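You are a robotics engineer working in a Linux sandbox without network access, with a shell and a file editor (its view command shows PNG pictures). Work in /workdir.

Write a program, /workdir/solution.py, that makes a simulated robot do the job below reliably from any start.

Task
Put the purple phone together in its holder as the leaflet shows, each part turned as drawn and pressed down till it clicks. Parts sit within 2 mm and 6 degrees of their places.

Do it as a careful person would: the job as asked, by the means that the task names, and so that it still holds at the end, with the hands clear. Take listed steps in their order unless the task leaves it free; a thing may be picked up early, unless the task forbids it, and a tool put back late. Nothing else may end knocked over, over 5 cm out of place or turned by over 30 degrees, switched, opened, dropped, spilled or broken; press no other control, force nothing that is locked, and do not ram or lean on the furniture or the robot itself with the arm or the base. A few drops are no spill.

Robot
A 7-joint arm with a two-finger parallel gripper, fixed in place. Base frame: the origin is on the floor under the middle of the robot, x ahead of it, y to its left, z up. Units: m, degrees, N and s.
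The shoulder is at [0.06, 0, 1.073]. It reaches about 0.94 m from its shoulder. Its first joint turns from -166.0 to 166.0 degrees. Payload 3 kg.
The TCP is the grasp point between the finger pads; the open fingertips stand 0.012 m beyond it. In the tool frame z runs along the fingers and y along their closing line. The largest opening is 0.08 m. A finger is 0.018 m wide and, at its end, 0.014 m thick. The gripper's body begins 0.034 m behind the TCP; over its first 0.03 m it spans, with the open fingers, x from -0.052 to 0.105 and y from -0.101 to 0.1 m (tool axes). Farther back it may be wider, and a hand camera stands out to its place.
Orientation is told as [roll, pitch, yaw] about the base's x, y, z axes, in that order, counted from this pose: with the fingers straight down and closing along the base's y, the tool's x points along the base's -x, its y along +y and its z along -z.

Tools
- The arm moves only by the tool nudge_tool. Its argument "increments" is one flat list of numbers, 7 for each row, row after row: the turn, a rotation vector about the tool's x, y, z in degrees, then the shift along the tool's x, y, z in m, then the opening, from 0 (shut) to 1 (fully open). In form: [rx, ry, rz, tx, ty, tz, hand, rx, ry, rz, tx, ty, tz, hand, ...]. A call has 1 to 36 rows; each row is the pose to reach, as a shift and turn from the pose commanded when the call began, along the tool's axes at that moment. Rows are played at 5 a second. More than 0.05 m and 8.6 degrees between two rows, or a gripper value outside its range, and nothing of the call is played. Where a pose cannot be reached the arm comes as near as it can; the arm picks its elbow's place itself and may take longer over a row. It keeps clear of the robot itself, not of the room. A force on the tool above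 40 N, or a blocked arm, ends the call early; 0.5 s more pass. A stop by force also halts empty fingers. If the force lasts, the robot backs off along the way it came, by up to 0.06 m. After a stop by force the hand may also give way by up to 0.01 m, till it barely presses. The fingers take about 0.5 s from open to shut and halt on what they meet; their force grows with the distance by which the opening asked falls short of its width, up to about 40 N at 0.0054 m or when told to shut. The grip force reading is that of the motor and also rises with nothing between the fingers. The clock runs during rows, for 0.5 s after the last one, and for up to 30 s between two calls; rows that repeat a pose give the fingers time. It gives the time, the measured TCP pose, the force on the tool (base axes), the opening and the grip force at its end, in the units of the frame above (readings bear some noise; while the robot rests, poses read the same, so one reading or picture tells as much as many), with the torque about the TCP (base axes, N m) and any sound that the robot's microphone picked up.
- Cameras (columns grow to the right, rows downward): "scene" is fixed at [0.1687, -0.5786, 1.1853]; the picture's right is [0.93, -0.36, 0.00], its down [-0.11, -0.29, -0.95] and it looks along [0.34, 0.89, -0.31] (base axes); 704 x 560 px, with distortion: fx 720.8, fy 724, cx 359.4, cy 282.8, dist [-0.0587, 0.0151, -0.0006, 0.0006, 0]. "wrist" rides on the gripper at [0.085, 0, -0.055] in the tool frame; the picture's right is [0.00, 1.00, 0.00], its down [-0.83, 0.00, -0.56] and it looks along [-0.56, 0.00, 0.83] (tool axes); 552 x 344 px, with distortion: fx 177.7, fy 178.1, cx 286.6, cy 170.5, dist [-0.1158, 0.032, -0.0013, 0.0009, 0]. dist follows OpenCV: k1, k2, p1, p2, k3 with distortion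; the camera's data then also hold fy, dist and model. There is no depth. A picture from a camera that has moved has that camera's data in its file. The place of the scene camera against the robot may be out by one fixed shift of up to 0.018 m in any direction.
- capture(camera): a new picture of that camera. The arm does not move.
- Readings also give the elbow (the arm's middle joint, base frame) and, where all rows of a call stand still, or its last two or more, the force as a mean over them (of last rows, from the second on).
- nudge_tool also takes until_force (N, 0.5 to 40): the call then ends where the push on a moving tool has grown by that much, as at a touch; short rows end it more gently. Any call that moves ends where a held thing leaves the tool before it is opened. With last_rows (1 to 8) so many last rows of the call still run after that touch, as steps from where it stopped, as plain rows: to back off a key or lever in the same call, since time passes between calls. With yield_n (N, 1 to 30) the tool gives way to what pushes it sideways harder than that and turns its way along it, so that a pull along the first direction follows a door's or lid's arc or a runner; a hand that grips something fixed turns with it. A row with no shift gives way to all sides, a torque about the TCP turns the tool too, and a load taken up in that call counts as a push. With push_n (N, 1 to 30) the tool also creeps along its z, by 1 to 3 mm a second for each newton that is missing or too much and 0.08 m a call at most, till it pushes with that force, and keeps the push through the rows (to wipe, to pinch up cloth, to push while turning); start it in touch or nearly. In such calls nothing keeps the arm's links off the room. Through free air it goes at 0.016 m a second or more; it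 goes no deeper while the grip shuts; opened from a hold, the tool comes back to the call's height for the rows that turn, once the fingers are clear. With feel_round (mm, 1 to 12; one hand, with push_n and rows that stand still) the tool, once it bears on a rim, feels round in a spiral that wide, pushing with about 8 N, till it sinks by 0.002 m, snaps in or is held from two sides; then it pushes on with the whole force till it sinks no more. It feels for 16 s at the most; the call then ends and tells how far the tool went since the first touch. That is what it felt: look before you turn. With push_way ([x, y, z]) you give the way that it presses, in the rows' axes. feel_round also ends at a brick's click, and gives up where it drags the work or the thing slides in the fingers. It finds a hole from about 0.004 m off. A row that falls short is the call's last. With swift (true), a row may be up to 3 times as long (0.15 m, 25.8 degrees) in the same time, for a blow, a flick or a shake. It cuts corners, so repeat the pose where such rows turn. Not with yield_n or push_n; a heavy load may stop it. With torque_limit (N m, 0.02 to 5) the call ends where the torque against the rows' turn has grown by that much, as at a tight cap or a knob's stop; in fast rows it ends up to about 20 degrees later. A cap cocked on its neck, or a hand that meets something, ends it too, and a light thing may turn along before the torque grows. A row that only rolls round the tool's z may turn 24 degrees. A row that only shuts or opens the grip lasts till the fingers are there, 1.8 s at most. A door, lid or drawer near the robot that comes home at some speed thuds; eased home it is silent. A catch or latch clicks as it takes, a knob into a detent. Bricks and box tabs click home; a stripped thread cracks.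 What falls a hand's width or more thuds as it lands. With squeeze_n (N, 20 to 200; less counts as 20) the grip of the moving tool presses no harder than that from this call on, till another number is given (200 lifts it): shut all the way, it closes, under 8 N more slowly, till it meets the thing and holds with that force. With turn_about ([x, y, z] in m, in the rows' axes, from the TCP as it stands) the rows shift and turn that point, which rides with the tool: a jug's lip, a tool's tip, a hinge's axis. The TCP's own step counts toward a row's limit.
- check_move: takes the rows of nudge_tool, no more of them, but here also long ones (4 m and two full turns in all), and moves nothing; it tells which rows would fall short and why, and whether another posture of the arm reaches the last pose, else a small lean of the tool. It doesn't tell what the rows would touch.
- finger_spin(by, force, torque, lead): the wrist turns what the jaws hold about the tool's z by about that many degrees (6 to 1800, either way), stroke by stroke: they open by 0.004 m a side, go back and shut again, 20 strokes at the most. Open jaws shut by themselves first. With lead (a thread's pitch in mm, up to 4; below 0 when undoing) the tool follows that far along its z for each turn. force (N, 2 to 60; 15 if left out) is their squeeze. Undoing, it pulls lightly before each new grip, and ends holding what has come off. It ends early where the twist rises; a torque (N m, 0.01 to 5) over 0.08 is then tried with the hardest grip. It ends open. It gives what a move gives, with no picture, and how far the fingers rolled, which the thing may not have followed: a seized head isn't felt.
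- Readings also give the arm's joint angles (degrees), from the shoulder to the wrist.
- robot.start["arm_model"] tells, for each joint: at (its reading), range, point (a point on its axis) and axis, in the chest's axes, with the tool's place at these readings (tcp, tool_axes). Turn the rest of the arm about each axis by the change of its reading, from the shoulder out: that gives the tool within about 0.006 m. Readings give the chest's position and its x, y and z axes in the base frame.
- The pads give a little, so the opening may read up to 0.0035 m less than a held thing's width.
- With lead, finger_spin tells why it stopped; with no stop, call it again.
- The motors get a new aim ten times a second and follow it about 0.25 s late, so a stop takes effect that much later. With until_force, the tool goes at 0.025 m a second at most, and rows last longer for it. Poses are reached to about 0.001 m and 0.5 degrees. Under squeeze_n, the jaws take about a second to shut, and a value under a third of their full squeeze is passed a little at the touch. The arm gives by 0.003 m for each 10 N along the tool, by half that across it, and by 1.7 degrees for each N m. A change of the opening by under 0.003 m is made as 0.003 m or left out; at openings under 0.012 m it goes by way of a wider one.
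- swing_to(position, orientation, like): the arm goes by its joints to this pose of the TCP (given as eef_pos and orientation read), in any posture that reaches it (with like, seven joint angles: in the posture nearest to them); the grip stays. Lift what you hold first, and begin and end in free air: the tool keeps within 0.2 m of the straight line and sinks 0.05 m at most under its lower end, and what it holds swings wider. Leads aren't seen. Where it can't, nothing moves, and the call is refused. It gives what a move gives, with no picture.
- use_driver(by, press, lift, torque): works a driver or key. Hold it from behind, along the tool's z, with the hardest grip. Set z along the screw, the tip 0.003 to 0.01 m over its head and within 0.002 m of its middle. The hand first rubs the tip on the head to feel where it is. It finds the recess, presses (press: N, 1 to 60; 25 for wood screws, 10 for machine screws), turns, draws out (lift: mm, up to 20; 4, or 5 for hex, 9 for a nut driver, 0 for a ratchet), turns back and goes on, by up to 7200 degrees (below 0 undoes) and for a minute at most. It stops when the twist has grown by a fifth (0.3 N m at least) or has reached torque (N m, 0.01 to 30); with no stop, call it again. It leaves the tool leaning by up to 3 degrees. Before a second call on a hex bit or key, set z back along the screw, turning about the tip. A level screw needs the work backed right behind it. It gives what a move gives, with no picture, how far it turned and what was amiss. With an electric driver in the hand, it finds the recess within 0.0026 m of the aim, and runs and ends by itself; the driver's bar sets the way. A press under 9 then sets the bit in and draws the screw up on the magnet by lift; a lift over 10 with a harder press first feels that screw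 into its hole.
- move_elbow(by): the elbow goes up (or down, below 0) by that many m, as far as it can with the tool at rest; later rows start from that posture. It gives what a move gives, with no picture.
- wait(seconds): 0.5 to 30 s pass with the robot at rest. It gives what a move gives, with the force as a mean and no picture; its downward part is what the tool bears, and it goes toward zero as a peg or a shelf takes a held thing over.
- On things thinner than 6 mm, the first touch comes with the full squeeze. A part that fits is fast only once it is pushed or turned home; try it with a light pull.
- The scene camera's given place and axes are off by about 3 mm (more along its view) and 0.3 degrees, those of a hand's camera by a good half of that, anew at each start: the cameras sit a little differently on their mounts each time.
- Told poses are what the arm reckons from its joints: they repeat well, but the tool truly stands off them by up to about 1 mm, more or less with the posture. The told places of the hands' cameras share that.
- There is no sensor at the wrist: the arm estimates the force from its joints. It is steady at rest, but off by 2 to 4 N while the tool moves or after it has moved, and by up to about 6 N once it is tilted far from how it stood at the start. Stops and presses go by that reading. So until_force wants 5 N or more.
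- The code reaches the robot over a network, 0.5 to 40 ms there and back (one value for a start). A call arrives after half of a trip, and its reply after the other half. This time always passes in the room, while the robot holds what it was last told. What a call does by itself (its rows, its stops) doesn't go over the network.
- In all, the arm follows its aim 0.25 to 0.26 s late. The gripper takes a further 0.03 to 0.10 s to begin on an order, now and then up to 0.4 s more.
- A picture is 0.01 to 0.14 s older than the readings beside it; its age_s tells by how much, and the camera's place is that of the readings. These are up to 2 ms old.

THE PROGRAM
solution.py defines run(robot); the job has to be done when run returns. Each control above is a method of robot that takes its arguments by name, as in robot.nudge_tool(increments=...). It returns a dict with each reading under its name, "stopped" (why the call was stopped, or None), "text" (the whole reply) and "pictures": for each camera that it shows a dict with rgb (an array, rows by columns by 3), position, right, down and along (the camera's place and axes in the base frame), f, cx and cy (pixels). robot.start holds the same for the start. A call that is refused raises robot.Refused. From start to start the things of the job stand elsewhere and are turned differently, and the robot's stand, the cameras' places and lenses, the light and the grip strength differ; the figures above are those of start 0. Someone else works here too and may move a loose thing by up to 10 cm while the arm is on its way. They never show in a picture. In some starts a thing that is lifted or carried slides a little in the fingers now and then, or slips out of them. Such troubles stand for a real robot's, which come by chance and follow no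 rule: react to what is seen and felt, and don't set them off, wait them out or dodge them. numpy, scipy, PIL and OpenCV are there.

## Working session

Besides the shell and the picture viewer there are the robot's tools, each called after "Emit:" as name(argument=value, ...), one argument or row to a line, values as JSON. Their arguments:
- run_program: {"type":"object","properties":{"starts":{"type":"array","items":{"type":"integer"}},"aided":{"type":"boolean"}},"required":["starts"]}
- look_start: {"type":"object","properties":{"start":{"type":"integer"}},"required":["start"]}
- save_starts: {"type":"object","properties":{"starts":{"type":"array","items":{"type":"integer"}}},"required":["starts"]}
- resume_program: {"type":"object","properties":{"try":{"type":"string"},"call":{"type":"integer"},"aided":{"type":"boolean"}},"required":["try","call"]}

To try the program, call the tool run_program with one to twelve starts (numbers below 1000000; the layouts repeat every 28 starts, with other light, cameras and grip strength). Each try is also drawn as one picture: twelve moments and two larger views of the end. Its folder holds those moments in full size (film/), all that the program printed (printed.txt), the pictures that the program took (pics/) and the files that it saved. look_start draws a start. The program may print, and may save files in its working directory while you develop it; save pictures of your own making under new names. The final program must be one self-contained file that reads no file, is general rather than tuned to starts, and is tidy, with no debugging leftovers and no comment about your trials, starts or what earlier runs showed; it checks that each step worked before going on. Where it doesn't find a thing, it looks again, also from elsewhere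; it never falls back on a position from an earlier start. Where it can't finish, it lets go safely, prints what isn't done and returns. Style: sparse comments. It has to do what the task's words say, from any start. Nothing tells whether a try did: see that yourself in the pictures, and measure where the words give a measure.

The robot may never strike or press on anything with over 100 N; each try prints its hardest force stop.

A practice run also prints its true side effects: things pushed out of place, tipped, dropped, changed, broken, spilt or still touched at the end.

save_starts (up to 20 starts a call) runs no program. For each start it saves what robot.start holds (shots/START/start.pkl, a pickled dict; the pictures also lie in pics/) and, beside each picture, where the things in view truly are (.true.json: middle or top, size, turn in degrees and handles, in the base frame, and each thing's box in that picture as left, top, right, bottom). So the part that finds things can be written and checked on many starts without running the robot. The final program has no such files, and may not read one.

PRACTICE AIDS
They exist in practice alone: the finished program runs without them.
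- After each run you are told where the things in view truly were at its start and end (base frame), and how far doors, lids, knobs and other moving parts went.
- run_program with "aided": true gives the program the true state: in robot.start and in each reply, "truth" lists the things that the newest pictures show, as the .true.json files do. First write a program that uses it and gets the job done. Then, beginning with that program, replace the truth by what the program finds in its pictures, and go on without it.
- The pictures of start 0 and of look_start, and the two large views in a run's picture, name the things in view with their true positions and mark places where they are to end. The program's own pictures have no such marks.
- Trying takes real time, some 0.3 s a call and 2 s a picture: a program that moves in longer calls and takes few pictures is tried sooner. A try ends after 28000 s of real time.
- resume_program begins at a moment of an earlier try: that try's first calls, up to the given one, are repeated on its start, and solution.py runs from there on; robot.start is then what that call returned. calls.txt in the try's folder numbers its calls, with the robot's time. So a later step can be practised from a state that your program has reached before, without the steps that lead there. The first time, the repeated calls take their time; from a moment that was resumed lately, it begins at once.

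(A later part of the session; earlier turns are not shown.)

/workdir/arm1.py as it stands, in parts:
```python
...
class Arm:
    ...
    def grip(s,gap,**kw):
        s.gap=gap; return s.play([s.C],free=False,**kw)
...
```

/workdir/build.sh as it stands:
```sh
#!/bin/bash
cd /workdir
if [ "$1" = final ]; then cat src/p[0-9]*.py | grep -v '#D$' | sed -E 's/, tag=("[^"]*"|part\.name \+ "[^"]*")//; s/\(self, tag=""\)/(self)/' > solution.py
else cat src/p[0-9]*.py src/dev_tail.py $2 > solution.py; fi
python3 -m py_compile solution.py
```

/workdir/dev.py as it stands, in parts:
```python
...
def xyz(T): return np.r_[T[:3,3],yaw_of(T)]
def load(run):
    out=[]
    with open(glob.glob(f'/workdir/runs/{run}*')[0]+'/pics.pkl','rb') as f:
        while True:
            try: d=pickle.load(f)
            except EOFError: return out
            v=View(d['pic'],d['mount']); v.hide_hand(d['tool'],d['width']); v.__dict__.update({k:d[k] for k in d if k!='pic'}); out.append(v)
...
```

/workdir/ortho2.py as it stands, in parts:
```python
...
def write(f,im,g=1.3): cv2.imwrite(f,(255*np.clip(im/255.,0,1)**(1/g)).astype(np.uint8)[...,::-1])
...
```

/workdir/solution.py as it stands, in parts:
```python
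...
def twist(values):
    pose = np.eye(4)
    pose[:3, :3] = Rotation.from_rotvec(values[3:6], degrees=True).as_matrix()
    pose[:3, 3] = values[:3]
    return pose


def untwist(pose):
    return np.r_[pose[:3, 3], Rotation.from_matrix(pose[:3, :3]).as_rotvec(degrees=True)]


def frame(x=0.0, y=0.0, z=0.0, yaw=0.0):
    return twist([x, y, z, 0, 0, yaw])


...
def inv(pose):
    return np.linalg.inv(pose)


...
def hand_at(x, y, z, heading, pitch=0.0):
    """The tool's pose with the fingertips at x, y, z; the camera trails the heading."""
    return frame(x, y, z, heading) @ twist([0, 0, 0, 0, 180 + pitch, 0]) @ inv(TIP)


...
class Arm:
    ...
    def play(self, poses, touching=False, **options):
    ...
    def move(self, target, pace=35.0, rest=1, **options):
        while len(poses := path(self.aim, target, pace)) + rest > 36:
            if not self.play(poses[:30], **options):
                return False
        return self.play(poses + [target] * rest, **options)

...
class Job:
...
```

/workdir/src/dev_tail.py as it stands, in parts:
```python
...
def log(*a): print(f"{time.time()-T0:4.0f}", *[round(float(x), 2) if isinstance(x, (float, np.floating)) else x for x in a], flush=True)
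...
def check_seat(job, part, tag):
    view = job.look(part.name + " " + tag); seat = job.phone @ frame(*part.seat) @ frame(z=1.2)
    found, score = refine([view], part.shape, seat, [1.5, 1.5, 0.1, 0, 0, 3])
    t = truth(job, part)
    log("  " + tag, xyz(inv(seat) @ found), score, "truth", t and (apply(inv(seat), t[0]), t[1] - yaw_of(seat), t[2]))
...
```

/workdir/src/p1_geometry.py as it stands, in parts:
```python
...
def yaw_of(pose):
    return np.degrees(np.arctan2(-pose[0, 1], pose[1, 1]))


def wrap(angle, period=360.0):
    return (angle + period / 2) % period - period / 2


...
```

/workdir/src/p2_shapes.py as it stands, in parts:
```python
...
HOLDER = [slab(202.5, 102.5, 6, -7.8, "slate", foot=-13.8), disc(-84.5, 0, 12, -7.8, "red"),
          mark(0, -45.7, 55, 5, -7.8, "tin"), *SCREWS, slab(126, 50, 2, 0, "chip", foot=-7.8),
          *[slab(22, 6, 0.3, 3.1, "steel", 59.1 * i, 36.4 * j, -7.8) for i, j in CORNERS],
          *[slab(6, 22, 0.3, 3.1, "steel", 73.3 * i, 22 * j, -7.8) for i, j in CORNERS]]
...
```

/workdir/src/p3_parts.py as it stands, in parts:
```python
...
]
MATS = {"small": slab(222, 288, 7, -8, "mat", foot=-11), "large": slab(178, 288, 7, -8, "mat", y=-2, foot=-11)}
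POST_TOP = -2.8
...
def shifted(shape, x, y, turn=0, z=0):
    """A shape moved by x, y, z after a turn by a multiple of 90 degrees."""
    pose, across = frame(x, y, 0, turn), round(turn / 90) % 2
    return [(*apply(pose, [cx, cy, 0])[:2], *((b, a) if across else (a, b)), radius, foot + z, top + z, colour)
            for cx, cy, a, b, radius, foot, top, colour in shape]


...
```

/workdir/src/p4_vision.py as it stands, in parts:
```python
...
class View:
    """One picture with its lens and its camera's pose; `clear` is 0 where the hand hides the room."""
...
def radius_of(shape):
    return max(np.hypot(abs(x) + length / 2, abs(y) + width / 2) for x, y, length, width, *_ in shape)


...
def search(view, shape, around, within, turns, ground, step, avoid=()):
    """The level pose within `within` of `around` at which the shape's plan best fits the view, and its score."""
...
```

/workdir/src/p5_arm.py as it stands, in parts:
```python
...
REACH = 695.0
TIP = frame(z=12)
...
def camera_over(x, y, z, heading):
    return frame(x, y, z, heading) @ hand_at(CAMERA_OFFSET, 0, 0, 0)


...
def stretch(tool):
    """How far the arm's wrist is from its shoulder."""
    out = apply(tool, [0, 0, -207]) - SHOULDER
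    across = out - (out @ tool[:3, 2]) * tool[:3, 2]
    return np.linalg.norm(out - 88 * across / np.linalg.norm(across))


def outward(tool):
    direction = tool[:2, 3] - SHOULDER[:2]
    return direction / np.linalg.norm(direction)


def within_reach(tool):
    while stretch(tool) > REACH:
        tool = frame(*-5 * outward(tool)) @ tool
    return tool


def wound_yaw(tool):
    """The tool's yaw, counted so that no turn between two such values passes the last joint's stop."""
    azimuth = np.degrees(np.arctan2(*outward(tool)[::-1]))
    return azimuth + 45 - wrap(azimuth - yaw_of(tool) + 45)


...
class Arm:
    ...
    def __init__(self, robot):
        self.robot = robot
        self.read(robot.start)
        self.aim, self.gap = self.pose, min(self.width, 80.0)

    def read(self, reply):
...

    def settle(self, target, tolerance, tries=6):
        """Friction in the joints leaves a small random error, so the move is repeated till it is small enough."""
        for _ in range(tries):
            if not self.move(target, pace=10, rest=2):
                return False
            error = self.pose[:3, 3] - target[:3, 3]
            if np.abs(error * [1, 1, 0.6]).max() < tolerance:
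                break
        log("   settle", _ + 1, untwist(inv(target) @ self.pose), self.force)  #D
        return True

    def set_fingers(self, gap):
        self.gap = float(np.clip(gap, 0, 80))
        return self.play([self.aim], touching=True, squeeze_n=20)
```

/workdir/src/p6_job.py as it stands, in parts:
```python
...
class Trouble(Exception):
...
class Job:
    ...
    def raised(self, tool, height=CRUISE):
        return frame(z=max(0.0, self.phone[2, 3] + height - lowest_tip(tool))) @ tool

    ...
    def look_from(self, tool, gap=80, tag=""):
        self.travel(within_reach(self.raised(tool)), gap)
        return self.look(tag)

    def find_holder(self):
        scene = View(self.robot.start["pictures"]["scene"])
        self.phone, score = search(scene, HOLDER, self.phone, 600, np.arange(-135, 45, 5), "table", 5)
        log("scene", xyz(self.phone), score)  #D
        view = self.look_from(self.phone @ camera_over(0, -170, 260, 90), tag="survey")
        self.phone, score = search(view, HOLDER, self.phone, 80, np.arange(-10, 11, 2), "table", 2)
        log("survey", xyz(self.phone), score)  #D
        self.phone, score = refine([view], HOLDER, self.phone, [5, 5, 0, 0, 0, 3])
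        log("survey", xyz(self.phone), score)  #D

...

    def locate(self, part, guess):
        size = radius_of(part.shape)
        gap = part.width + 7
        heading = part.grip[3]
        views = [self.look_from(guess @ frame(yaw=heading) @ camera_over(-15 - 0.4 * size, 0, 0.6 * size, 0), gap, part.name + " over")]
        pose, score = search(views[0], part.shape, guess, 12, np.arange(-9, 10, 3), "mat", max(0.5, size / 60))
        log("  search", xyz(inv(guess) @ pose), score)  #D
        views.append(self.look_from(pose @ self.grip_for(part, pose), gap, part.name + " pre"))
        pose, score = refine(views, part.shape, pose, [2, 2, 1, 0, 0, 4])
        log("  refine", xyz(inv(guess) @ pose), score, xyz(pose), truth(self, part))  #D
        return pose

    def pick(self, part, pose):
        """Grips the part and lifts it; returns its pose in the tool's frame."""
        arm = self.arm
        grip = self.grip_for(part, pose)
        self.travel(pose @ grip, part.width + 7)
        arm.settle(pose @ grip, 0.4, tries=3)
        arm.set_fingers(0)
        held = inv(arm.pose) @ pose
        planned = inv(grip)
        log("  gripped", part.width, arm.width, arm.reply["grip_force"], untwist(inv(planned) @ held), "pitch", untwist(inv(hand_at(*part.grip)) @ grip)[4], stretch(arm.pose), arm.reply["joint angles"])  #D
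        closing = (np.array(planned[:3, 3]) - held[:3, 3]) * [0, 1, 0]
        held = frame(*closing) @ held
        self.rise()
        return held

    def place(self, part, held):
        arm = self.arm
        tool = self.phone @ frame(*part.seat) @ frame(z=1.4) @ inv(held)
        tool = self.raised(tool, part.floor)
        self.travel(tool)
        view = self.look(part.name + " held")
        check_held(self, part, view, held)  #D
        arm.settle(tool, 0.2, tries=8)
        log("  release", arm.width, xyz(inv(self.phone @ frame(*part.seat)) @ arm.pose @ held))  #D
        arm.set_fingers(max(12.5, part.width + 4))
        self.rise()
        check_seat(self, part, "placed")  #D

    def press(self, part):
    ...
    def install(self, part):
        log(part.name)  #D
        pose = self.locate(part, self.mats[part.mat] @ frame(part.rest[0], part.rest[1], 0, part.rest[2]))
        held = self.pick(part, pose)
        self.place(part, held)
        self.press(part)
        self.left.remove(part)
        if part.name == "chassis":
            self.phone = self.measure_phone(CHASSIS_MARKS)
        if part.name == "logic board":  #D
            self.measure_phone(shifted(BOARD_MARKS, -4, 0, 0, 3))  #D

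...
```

View /workdir/tmp/sheet.png

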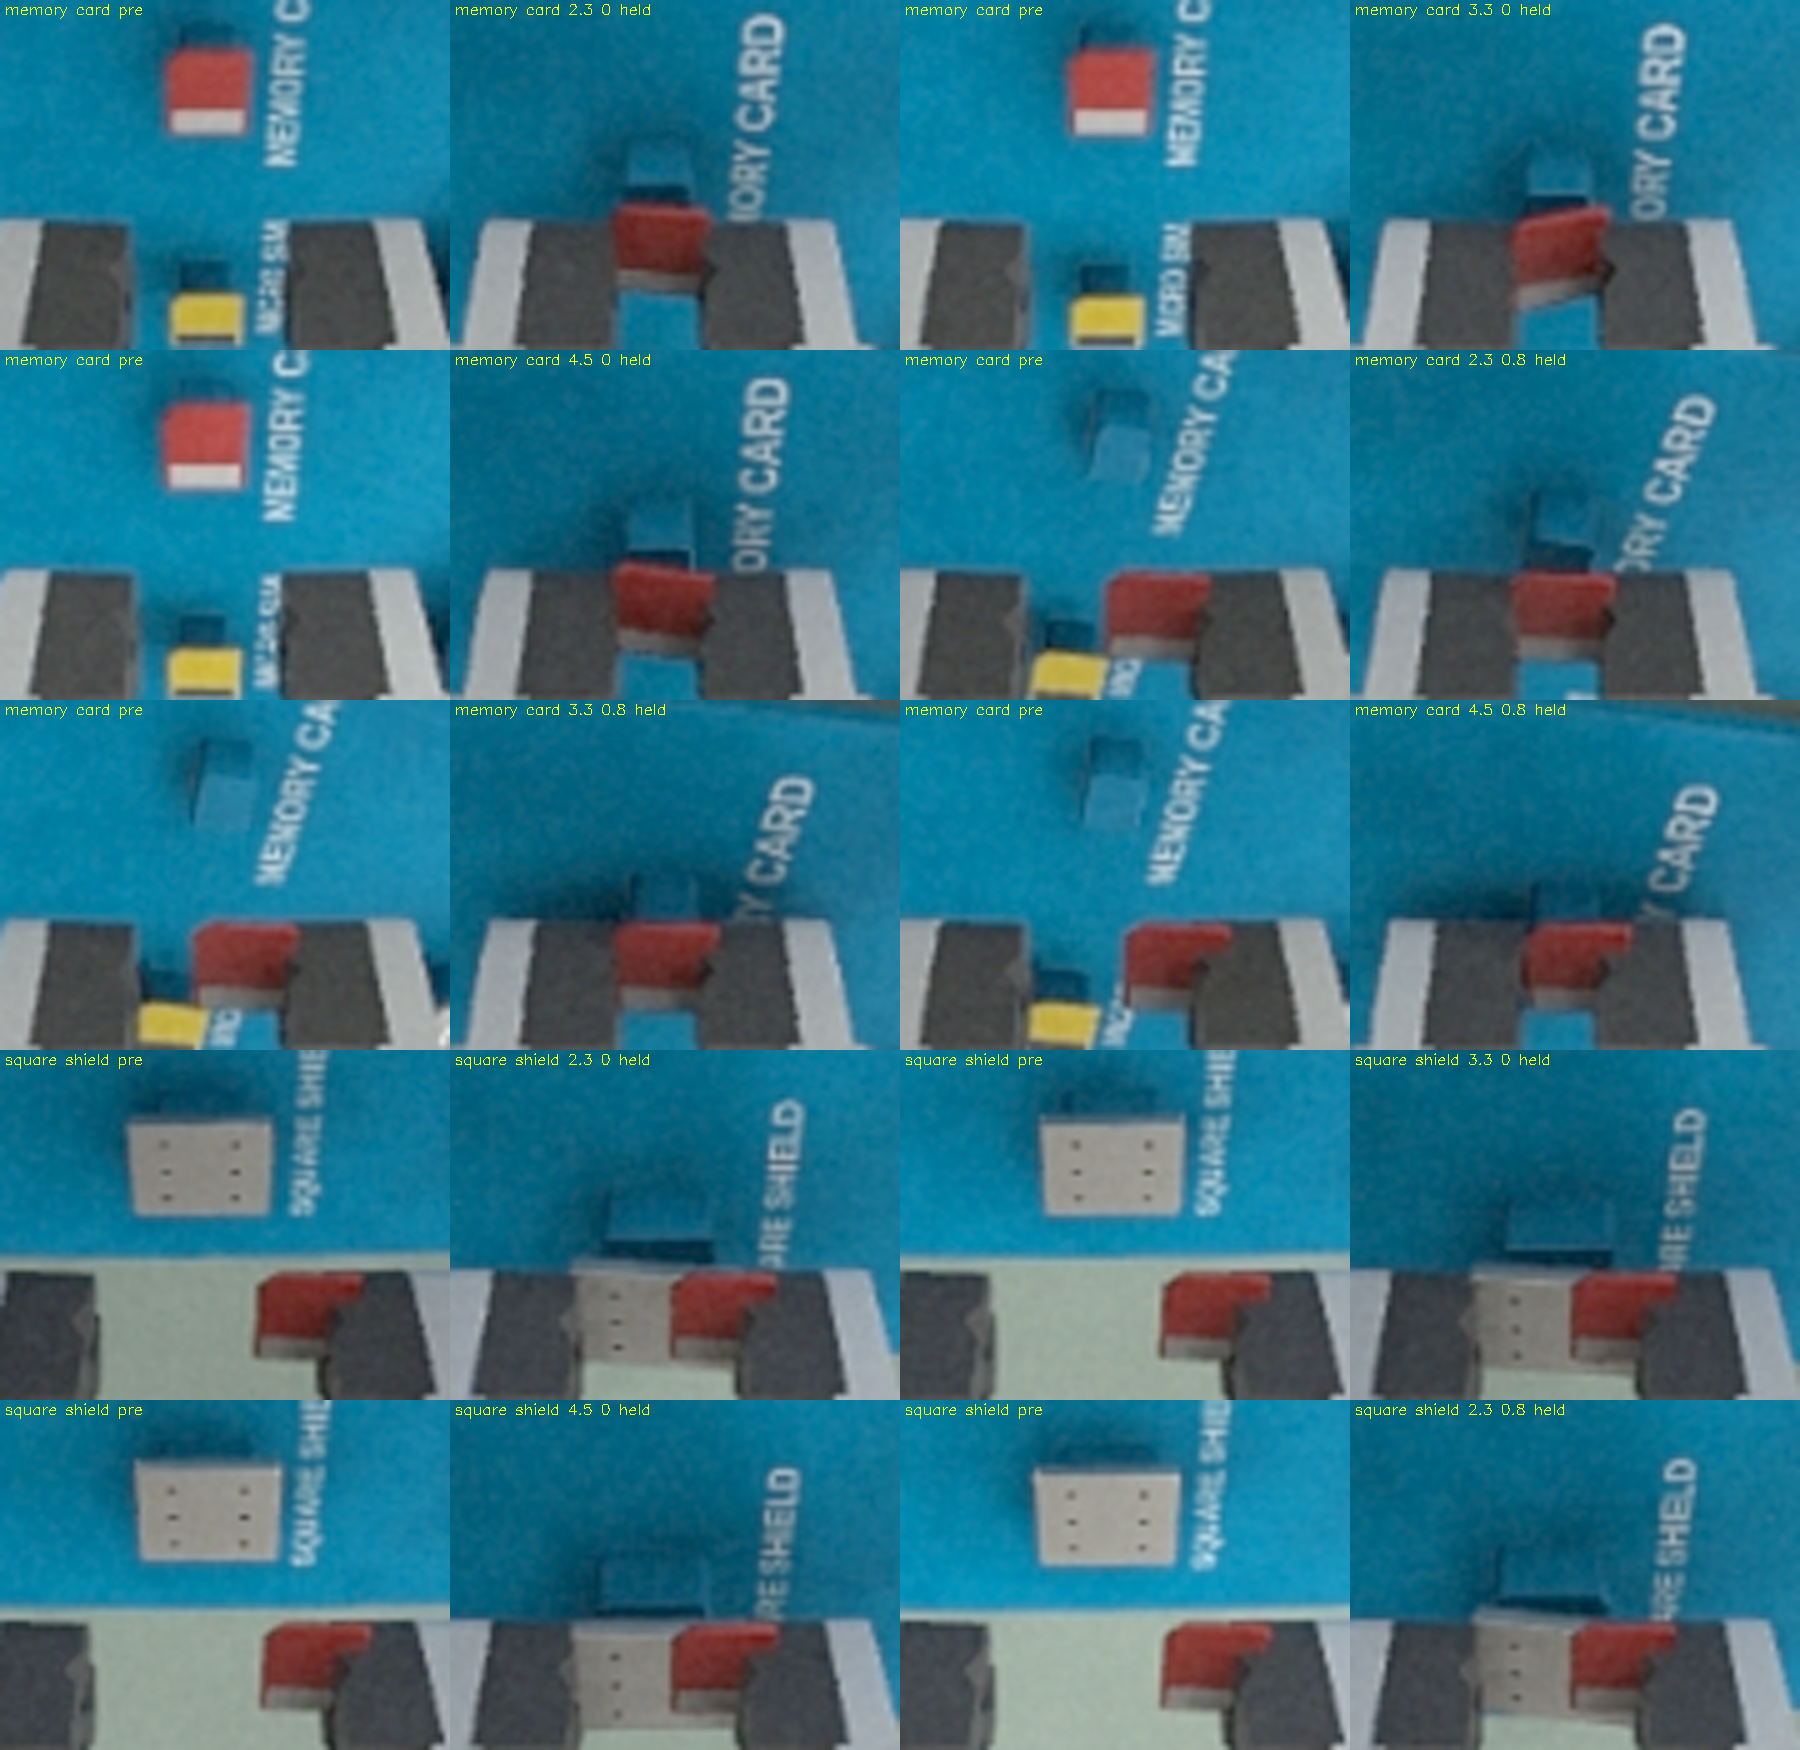

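```bash
cd /workdir
cat > x2.py <<'EOF'
def exp(self):
    arm=self.arm; H=frame(675,360,790,-90); rng=np.random.default_rng(0); out=[]
    arm.move(H@hand_at(0,0,60,180))
    def raw(poses,gain):
        arm.play(poses,touching=True); lag=untwist(inv(poses[-1])@arm.pose); arm.aim=poses[-1]@twist(lag*gain)
    for k in range(12):
        T=H@hand_at(rng.uniform(-60,60),rng.uniform(-25,25),0,rng.choice([90,180]))
        for mode,gain in (("hold",.3),("hold",0),("hold",.7),("up",.3),("up",0),("up",.6),("side",.3),("wiggle",.3)):
            arm.move(frame(*rng.uniform(-60,60,2),15)@T); arm.move(frame(z=15)@T); arm.move(T,pace=10,rest=2); tr=[arm.pose[:3,3]-T[:3,3]]
            for i in range(8):
                if mode=="hold": raw([T]*3,gain)
                if mode=="up": raw([frame(z=3)@T,frame(z=3)@T,T,T,T],gain)
                if mode=="side": raw([frame(*rng.normal(0,.5,2),1)@T,T,T,T],gain)
                if mode=="wiggle": raw([frame(*(-1)**j*np.array([.7,.7,.7])*.6**j)@T for j in range(4)]+[T,T],gain)
                tr.append(arm.pose[:3,3]-T[:3,3])
            out.append((mode,gain,np.array(tr)))
    pickle.dump(out,open("out.pkl","wb"))
Job.run=exp
EOF
./build.sh dev x2.py
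```

```text
(no output)
```

Emit:
run_program(
  starts=[13],
)

```text
start 13: the program ran to its end; ended at 1428 s after 1057 calls; force stops 0; side effects: none; picture: runs/017_start13/film.png
truly, at the start (base frame, m): phone chassis middle [0.519, 0.583, 0.755], turned -96.0 degrees; logic board middle [0.612, 0.574, 0.753], turned -96.0 degrees; port board middle [0.669, 0.198, 0.753], turned -91.0 degrees; selfie camera middle [0.668, 0.144, 0.753], turned -91.0 degrees; ear speaker middle [0.667, 0.09, 0.753], turned -91.0 degrees; headphone module middle [0.666, 0.036, 0.753], turned -91.0 degrees; speaker block middle [0.619, 0.199, 0.754], turned -91.0 degrees; coin motor middle [0.618, 0.145, 0.753], turned -91.0 degrees; wide camera middle [0.617, 0.091, 0.753], turned -91.0 degrees; zoom camera middle [0.616, 0.037, 0.753], turned -91.0 degrees; square shield middle [0.567, 0.2, 0.752], turned -91.0 degrees; long shield middle [0.566, 0.146, 0.752], turned -91.0 degrees; micro sim middle [0.565, 0.092, 0.751], turned -91.0 degrees; memory card middle [0.564, 0.038, 0.751], turned -91.0 degrees; link board middle [0.515, 0.201, 0.752], turned -91.0 degrees; pouch battery middle [0.73, 0.17, 0.753], turned -91.0 degrees
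truly, at the end (base frame, m): phone chassis middle [0.519, 0.583, 0.755], turned -96.0 degrees; logic board middle [0.612, 0.574, 0.753], turned -96.0 degrees; port board middle [0.669, 0.198, 0.753], turned -91.0 degrees; selfie camera middle [0.668, 0.144, 0.753], turned -91.0 degrees; ear speaker middle [0.667, 0.09, 0.753], turned -91.0 degrees; headphone module middle [0.666, 0.036, 0.753], turned -91.0 degrees; speaker block middle [0.619, 0.199, 0.754], turned -91.0 degrees; coin motor middle [0.618, 0.145, 0.753], turned -91.0 degrees; wide camera middle [0.617, 0.091, 0.753], turned -91.0 degrees; zoom camera middle [0.616, 0.037, 0.753], turned -91.0 degrees; square shield middle [0.567, 0.2, 0.752], turned -91.0 degrees; long shield middle [0.566, 0.146, 0.752], turned -91.0 degrees; micro sim middle [0.565, 0.092, 0.751], turned -91.0 degrees; memory card middle [0.564, 0.038, 0.751], turned -91.0 degrees; link board middle [0.515, 0.201, 0.752], turned -91.0 degrees; pouch battery middle [0.73, 0.17, 0.753], turned -91.0 degrees
 350    >> None None ['out of reach, approached as far as the arm can: row 2 (row 2: the arm is stretched; short by 0.006 m and 0.0 degrees)'] [28.2, 78.0, 14.8, 30.3, -15.2, 72.7, -54.1]
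```

```bash
cd /workdir && python3 - <<'EOF'
import pickle,numpy as np
np.set_printoptions(precision=2,suppress=True,linewidth=200)
O=pickle.load(open('runs/017_start13/out.pkl','rb'))
for key in dict.fromkeys((m,g) for m,g,_ in O):
    A=np.array([t for m,g,t in O if (m,g)==key]); r=np.hypot(A[...,0],A[...,1])
    print(key,'rms xy',np.sqrt((r**2).mean(0)),'z',np.sqrt((A[...,2]**2).mean()).round(2),'first<.25',[int(np.argmax(x<.25)) if (x<.25).any() else -1 for x in r],'best',np.sort(r.min(1))[-3:])
for m,g,t in O[:16]: print(m,g,t[:,0],t[:,1])
EOF
```

```text
('hold', 0.3) rms xy [0.43 0.41 0.32 0.29 0.45 0.41 0.33 0.37 0.41] z 0.28 first<.25 [0, -1, -1, -1, 0, -1, 2, 3, 0, 0, -1, 2] best [0.3  0.37 0.39]
('hold', 0) rms xy [0.37 0.34 0.34 0.33 0.34 0.34 0.34 0.34 0.35] z 0.27 first<.25 [1, -1, -1, 1, 0, -1, -1, -1, 0, 0, 0, 0] best [0.37 0.37 0.76]
('hold', 0.7) rms xy [0.45 0.39 0.52 0.46 0.44 0.29 0.54 0.33 0.29] z 0.33 first<.25 [5, 5, 2, 3, 4, 4, 4, -1, 3, -1, 5, 0] best [0.21 0.25 0.28]
('up', 0.3) rms xy [0.3  0.31 0.39 0.34 0.49 0.39 0.38 0.39 0.36] z 0.28 first<.25 [0, 3, 7, 3, 0, 6, 7, 0, 0, 2, 0, 0] best [0.2  0.23 0.25]
('up', 0) rms xy [0.43 0.37 0.39 0.42 0.39 0.5  0.46 0.48 0.5 ] z 0.27 first<.25 [-1, 0, 0, 0, 1, 1, -1, -1, -1, 1, 1, 1] best [0.39 0.49 0.54]
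('up', 0.6) rms xy [0.42 0.42 0.34 0.43 0.46 0.36 0.31 0.36 0.35] z 0.28 first<.25 [3, 0, 5, 7, 4, 2, 0, 6, 0, 3, 1, 0] best [0.21 0.23 0.24]
('side', 0.3) rms xy [0.51 0.44 0.35 0.46 0.38 0.5  0.34 0.5  0.42] z 0.27 first<.25 [5, 0, 1, 2, 6, -1, 4, -1, 1, 6, 0, -1] best [0.29 0.33 0.5 ]
('wiggle', 0.3) rms xy [0.43 0.31 0.33 0.28 0.27 0.38 0.29 0.41 0.43] z 0.21 first<.25 [-1, 3, 3, 2, 0, 0, 3, -1, 0, 0, 2, 0] best [0.22 0.25 0.31]
hold 0.3 [ 0.21  0.21  0.21  0.21  0.31  0.31  0.31 -0.79 -0.79] [-0.06 -0.06  0.04  0.04 -0.16 -0.16 -0.16  0.14  0.14]
hold 0 [-0.39 -0.09 -0.09 -0.09 -0.09 -0.09 -0.09 -0.09 -0.09] [ 0.14 -0.16 -0.16 -0.16 -0.16 -0.16 -0.16 -0.16 -0.16]
hold 0.7 [-0.19 -0.19 -0.19  0.11 -0.19  0.21  0.11  0.11  0.11] [-0.16 -0.16 -0.26  0.64 -0.36  0.04 -0.06 -0.06 -0.06]
up 0.3 [ 0.01 -0.09  0.01  0.01  0.51 -0.59  0.31  0.21  0.11] [ 0.04 -0.06 -0.06 -0.06  0.14  0.44  0.24  0.14  0.14]
up 0 [-0.49 -0.39 -0.39 -0.39 -0.39 -0.39 -0.39 -0.39 -0.39] [-0.06 -0.06  0.04  0.04  0.04 -0.06 -0.06 -0.06 -0.06]
up 0.6 [ 0.51 -0.19 -0.39  0.21  0.01  0.01 -0.09  0.01  0.01] [-0.36  0.44 -0.36  0.04  0.14  0.14  0.14  0.04 -0.26]
side 0.3 [0.11 0.11 0.11 0.21 0.31 0.21 0.21 0.11 0.31] [-0.36 -0.36 -0.36  0.74 -0.06 -0.06  0.04  0.04 -0.06]
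wiggle 0.3 [-0.29 -0.39  0.21  0.21  0.01  0.51 -0.19 -0.29  0.01] [ 0.14  0.24  0.14  0.14 -0.26 -0.06 -0.16  0.64 -0.26]
hold 0.3 [ 0.31  0.31  0.31 -0.29 -0.29  0.01  0.01  0.01  0.01] [ 0.13  0.23  0.23  0.23  0.23 -0.27 -0.27 -0.27 -0.27]
hold 0 [-0.19 -0.09 -0.19 -0.19 -0.09 -0.19 -0.19 -0.19 -0.19] [-0.27 -0.27 -0.27 -0.27 -0.27 -0.27 -0.27 -0.27 -0.27]
hold 0.7 [ 0.31  0.31 -0.79  0.01  0.21 -0.19  0.01  0.01  0.01] [-0.17 -0.17 -0.07  0.43  0.33 -0.07 -0.07 -0.07 -0.07]
up 0.3 [-0.29  0.51  0.41  0.11  0.01  0.11 -0.09 -0.19 -0.19] [-0.27  0.03 -0.07 -0.17 -0.57  0.43  0.33  0.33  0.23]
up 0 [-0.19 -0.19 -0.29  0.61  0.51  0.41  0.31  0.21  0.21] [ 0.03  0.13  0.03 -0.07 -0.17 -0.17 -0.17 -0.17 -0.27]
up 0.6 [-0.19  0.31  0.11  0.01 -0.09 -0.29  0.21  0.11  0.01] [-0.07  0.03  0.03 -0.07  0.03 -0.07  0.03 -0.07 -0.07]
side 0.3 [-0.19 -0.09 -0.09  0.01  0.41  0.41 -0.19 -0.19  0.01] [ 0.03  0.03  0.33  0.43  0.03  0.03 -0.17 -0.17  0.53]
wiggle 0.3 [ 0.71  0.11  0.11 -0.09 -0.09 -0.09 -0.09 -0.09 -0.09] [ 0.33 -0.27 -0.27  0.13  0.13  0.13  0.13  0.13  0.13]
```

```bash
cd /workdir
python3 - <<'EOF'
s=open('src/p5_arm.py').read()
a=s.index('    def settle('); b=s.index('    def set_fingers')
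s=s[:a]+'''    def settle(self, target, tolerance, radius=0.0):
        """The joints come to rest in coarse steps, so the aim is varied a little till the fingertips land well."""
        aim = target
        for attempt in range(12):
            if not self.move(aim, pace=10, rest=2):
                return False
            error = untwist(self.pose @ TIP @ inv(target @ TIP))
            error[:3] = (self.pose @ TIP - target @ TIP)[:3, 3]
            miss = np.linalg.norm([*error[:2], 0.3 * error[2], 0.6 * radius * np.radians(error[5])])
            if miss < tolerance * (1 + 0.08 * attempt):
                break
            aim = target @ TIP @ twist(self.dice.normal(0, [0.05, 0.05, 0.15, 0.12, 0.12, 0.06])) @ inv(TIP)
        log("   settle", attempt + 1, untwist(inv(target) @ self.pose), self.force)  #D
        return True

'''+s[b:]
s=s.replace("        self.robot = robot\n        self.read","        self.robot, self.dice = robot, np.random.default_rng(0)\n        self.read")
s=s.replace('''def within_reach''','''def azimuth(tool):
    return np.degrees(np.arctan2(*outward(tool)[::-1]))


def within_reach''')
s=s.replace('''    azimuth = np.degrees(np.arctan2(*outward(tool)[::-1]))
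    return azimuth + 45 - wrap(azimuth - yaw_of(tool) + 45)''','''    return azimuth(tool) + 45 - wrap(azimuth(tool) - yaw_of(tool) + 45)''')
open('src/p5_arm.py','w').write(s)
s=open('src/p6_job.py').read()
s=s.replace('''        heading = part.grip[3]
        views = [self.look_from(guess @ frame(yaw=heading) @ camera_over(-15 - 0.4 * size, 0, 0.6 * size, 0), gap, part.name + " over")]
''','''        views = [self.look_from(self.overhead(guess @ frame(yaw=part.grip[3]), size), gap, part.name + " over")]
''')
s=s.replace('''    def locate(''','''    def overhead(self, spot, size):
        """A pose from which the camera looks down on all that lies within `size` of a spot."""
        tool = self.raised(spot @ camera_over(-15 - 0.4 * size, 0, 0.6 * size, 0))
        if stretch(tool) > REACH:
            tool = frame(*spot[:3, 3], azimuth(spot) + 160) @ hand_at(57, 0, 0.7 * size, 0, pitch=20)
        return tool

    def locate(''')
s=s.replace("arm.settle(pose @ grip, 0.4, tries=3)","arm.settle(pose @ grip, 0.4)").replace("arm.settle(tool, 0.2, tries=8)","arm.settle(tool, 0.22, radius_of(part.shape))")
s=s.replace('search(scene, HOLDER, self.phone, 600, np.arange(-135, 45, 5), "table", 5)','search(scene, KIT, self.phone, 600, np.arange(-135, 45, 7.5), "table", 8)').replace('search(view, HOLDER, self.phone, 80, np.arange(-10, 11, 2), "table", 2)','search(view, HOLDER, self.phone, 100, np.arange(-21, 22, 3), "table", 2.5)')
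s=s.replace('''        self.press(part)
        self.left''','''        if not self.press(part) and part.name != "chassis":
            check_seat(self, part, "failed")  #D
            self.look_from(self.overhead(self.phone @ frame(*part.seat, 180), 10), tag=part.name + " failed over")  #D
            raise Trouble(part.name)
        self.left''')
open('src/p6_job.py','w').write(s)
s=open('src/p3_parts.py').read()
s=s.replace('"mat", y=-2, foot=-11)','"mat", foot=-11)')
s+='''

KIT = [*shifted([MATS["small"]], 235, -35), *shifted([MATS["large"]], -228, -35), *HOLDER]
'''
open('src/p3_parts.py','w').write(s)
EOF
cat > t4.py <<'EOF'
from dev import *
for s in range(14):
    st=pickle.load(open(f'shots/{s}/start.pkl','rb')); v=View(st['pictures']['scene']); t=time.time()
    H,sc=search(v,KIT,frame(450,200,754),600,np.arange(-135,45,7.5),'table',8)
    H2,sc2=search(v,HOLDER,H,100,np.arange(-21,22,3),'table',4)
    print(s,xyz(H),round(sc,2),xyz(H2),round(sc2,2),round(time.time()-t,1))
EOF
python3 t4.py; ./build.sh dev
```

```text
0 [610. 352. 754. -90.] 0.63 [614. 352. 754. -90.] 0.75 0.5
1 [618. 288. 754. -90.] 0.53 [630. 308. 754. -90.] 0.7 0.5
2 [306. 608. 754. -45.] 0.55 [294.69 619.31 754.   -45.  ] 0.68 0.5
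3 [634.  312.  754.  -97.5] 0.54 [639.01 319.41 754.   -91.5 ] 0.64 0.5
4 [226.  600.  754.  -52.5] 0.55 [231.61 599.26 754.   -46.5 ] 0.68 0.5
5 [266.  624.  754.  -52.5] 0.5 [257.96 627.91 754.   -46.5 ] 0.69 0.5
6 [266. 608. 754. -45.] 0.57 [260.34 624.97 754.   -45.  ] 0.71 0.5
7 [338.  624.  754.  -52.5] 0.55 [330.69 633.52 754.   -46.5 ] 0.71 0.5
8 [218. 600. 754. -45.] 0.53 [223.66 594.34 754.   -45.  ] 0.65 0.5
9 [274.  616.  754.  -52.5] 0.51 [258.65 629.43 754.   -46.5 ] 0.66 0.5
10 [634. 312. 754. -90.] 0.51 [626. 316. 754. -90.] 0.68 0.5
11 [626.  360.  754.  -97.5] 0.52 [634.45 362.92 754.   -91.5 ] 0.68 0.5
12 [570. 328. 754. -90.] 0.51 [582. 352. 754. -90.] 0.69 0.5
13 [674. 352. 754. -90.] 0.59 [678. 364. 754. -90.] 0.75 0.5
```

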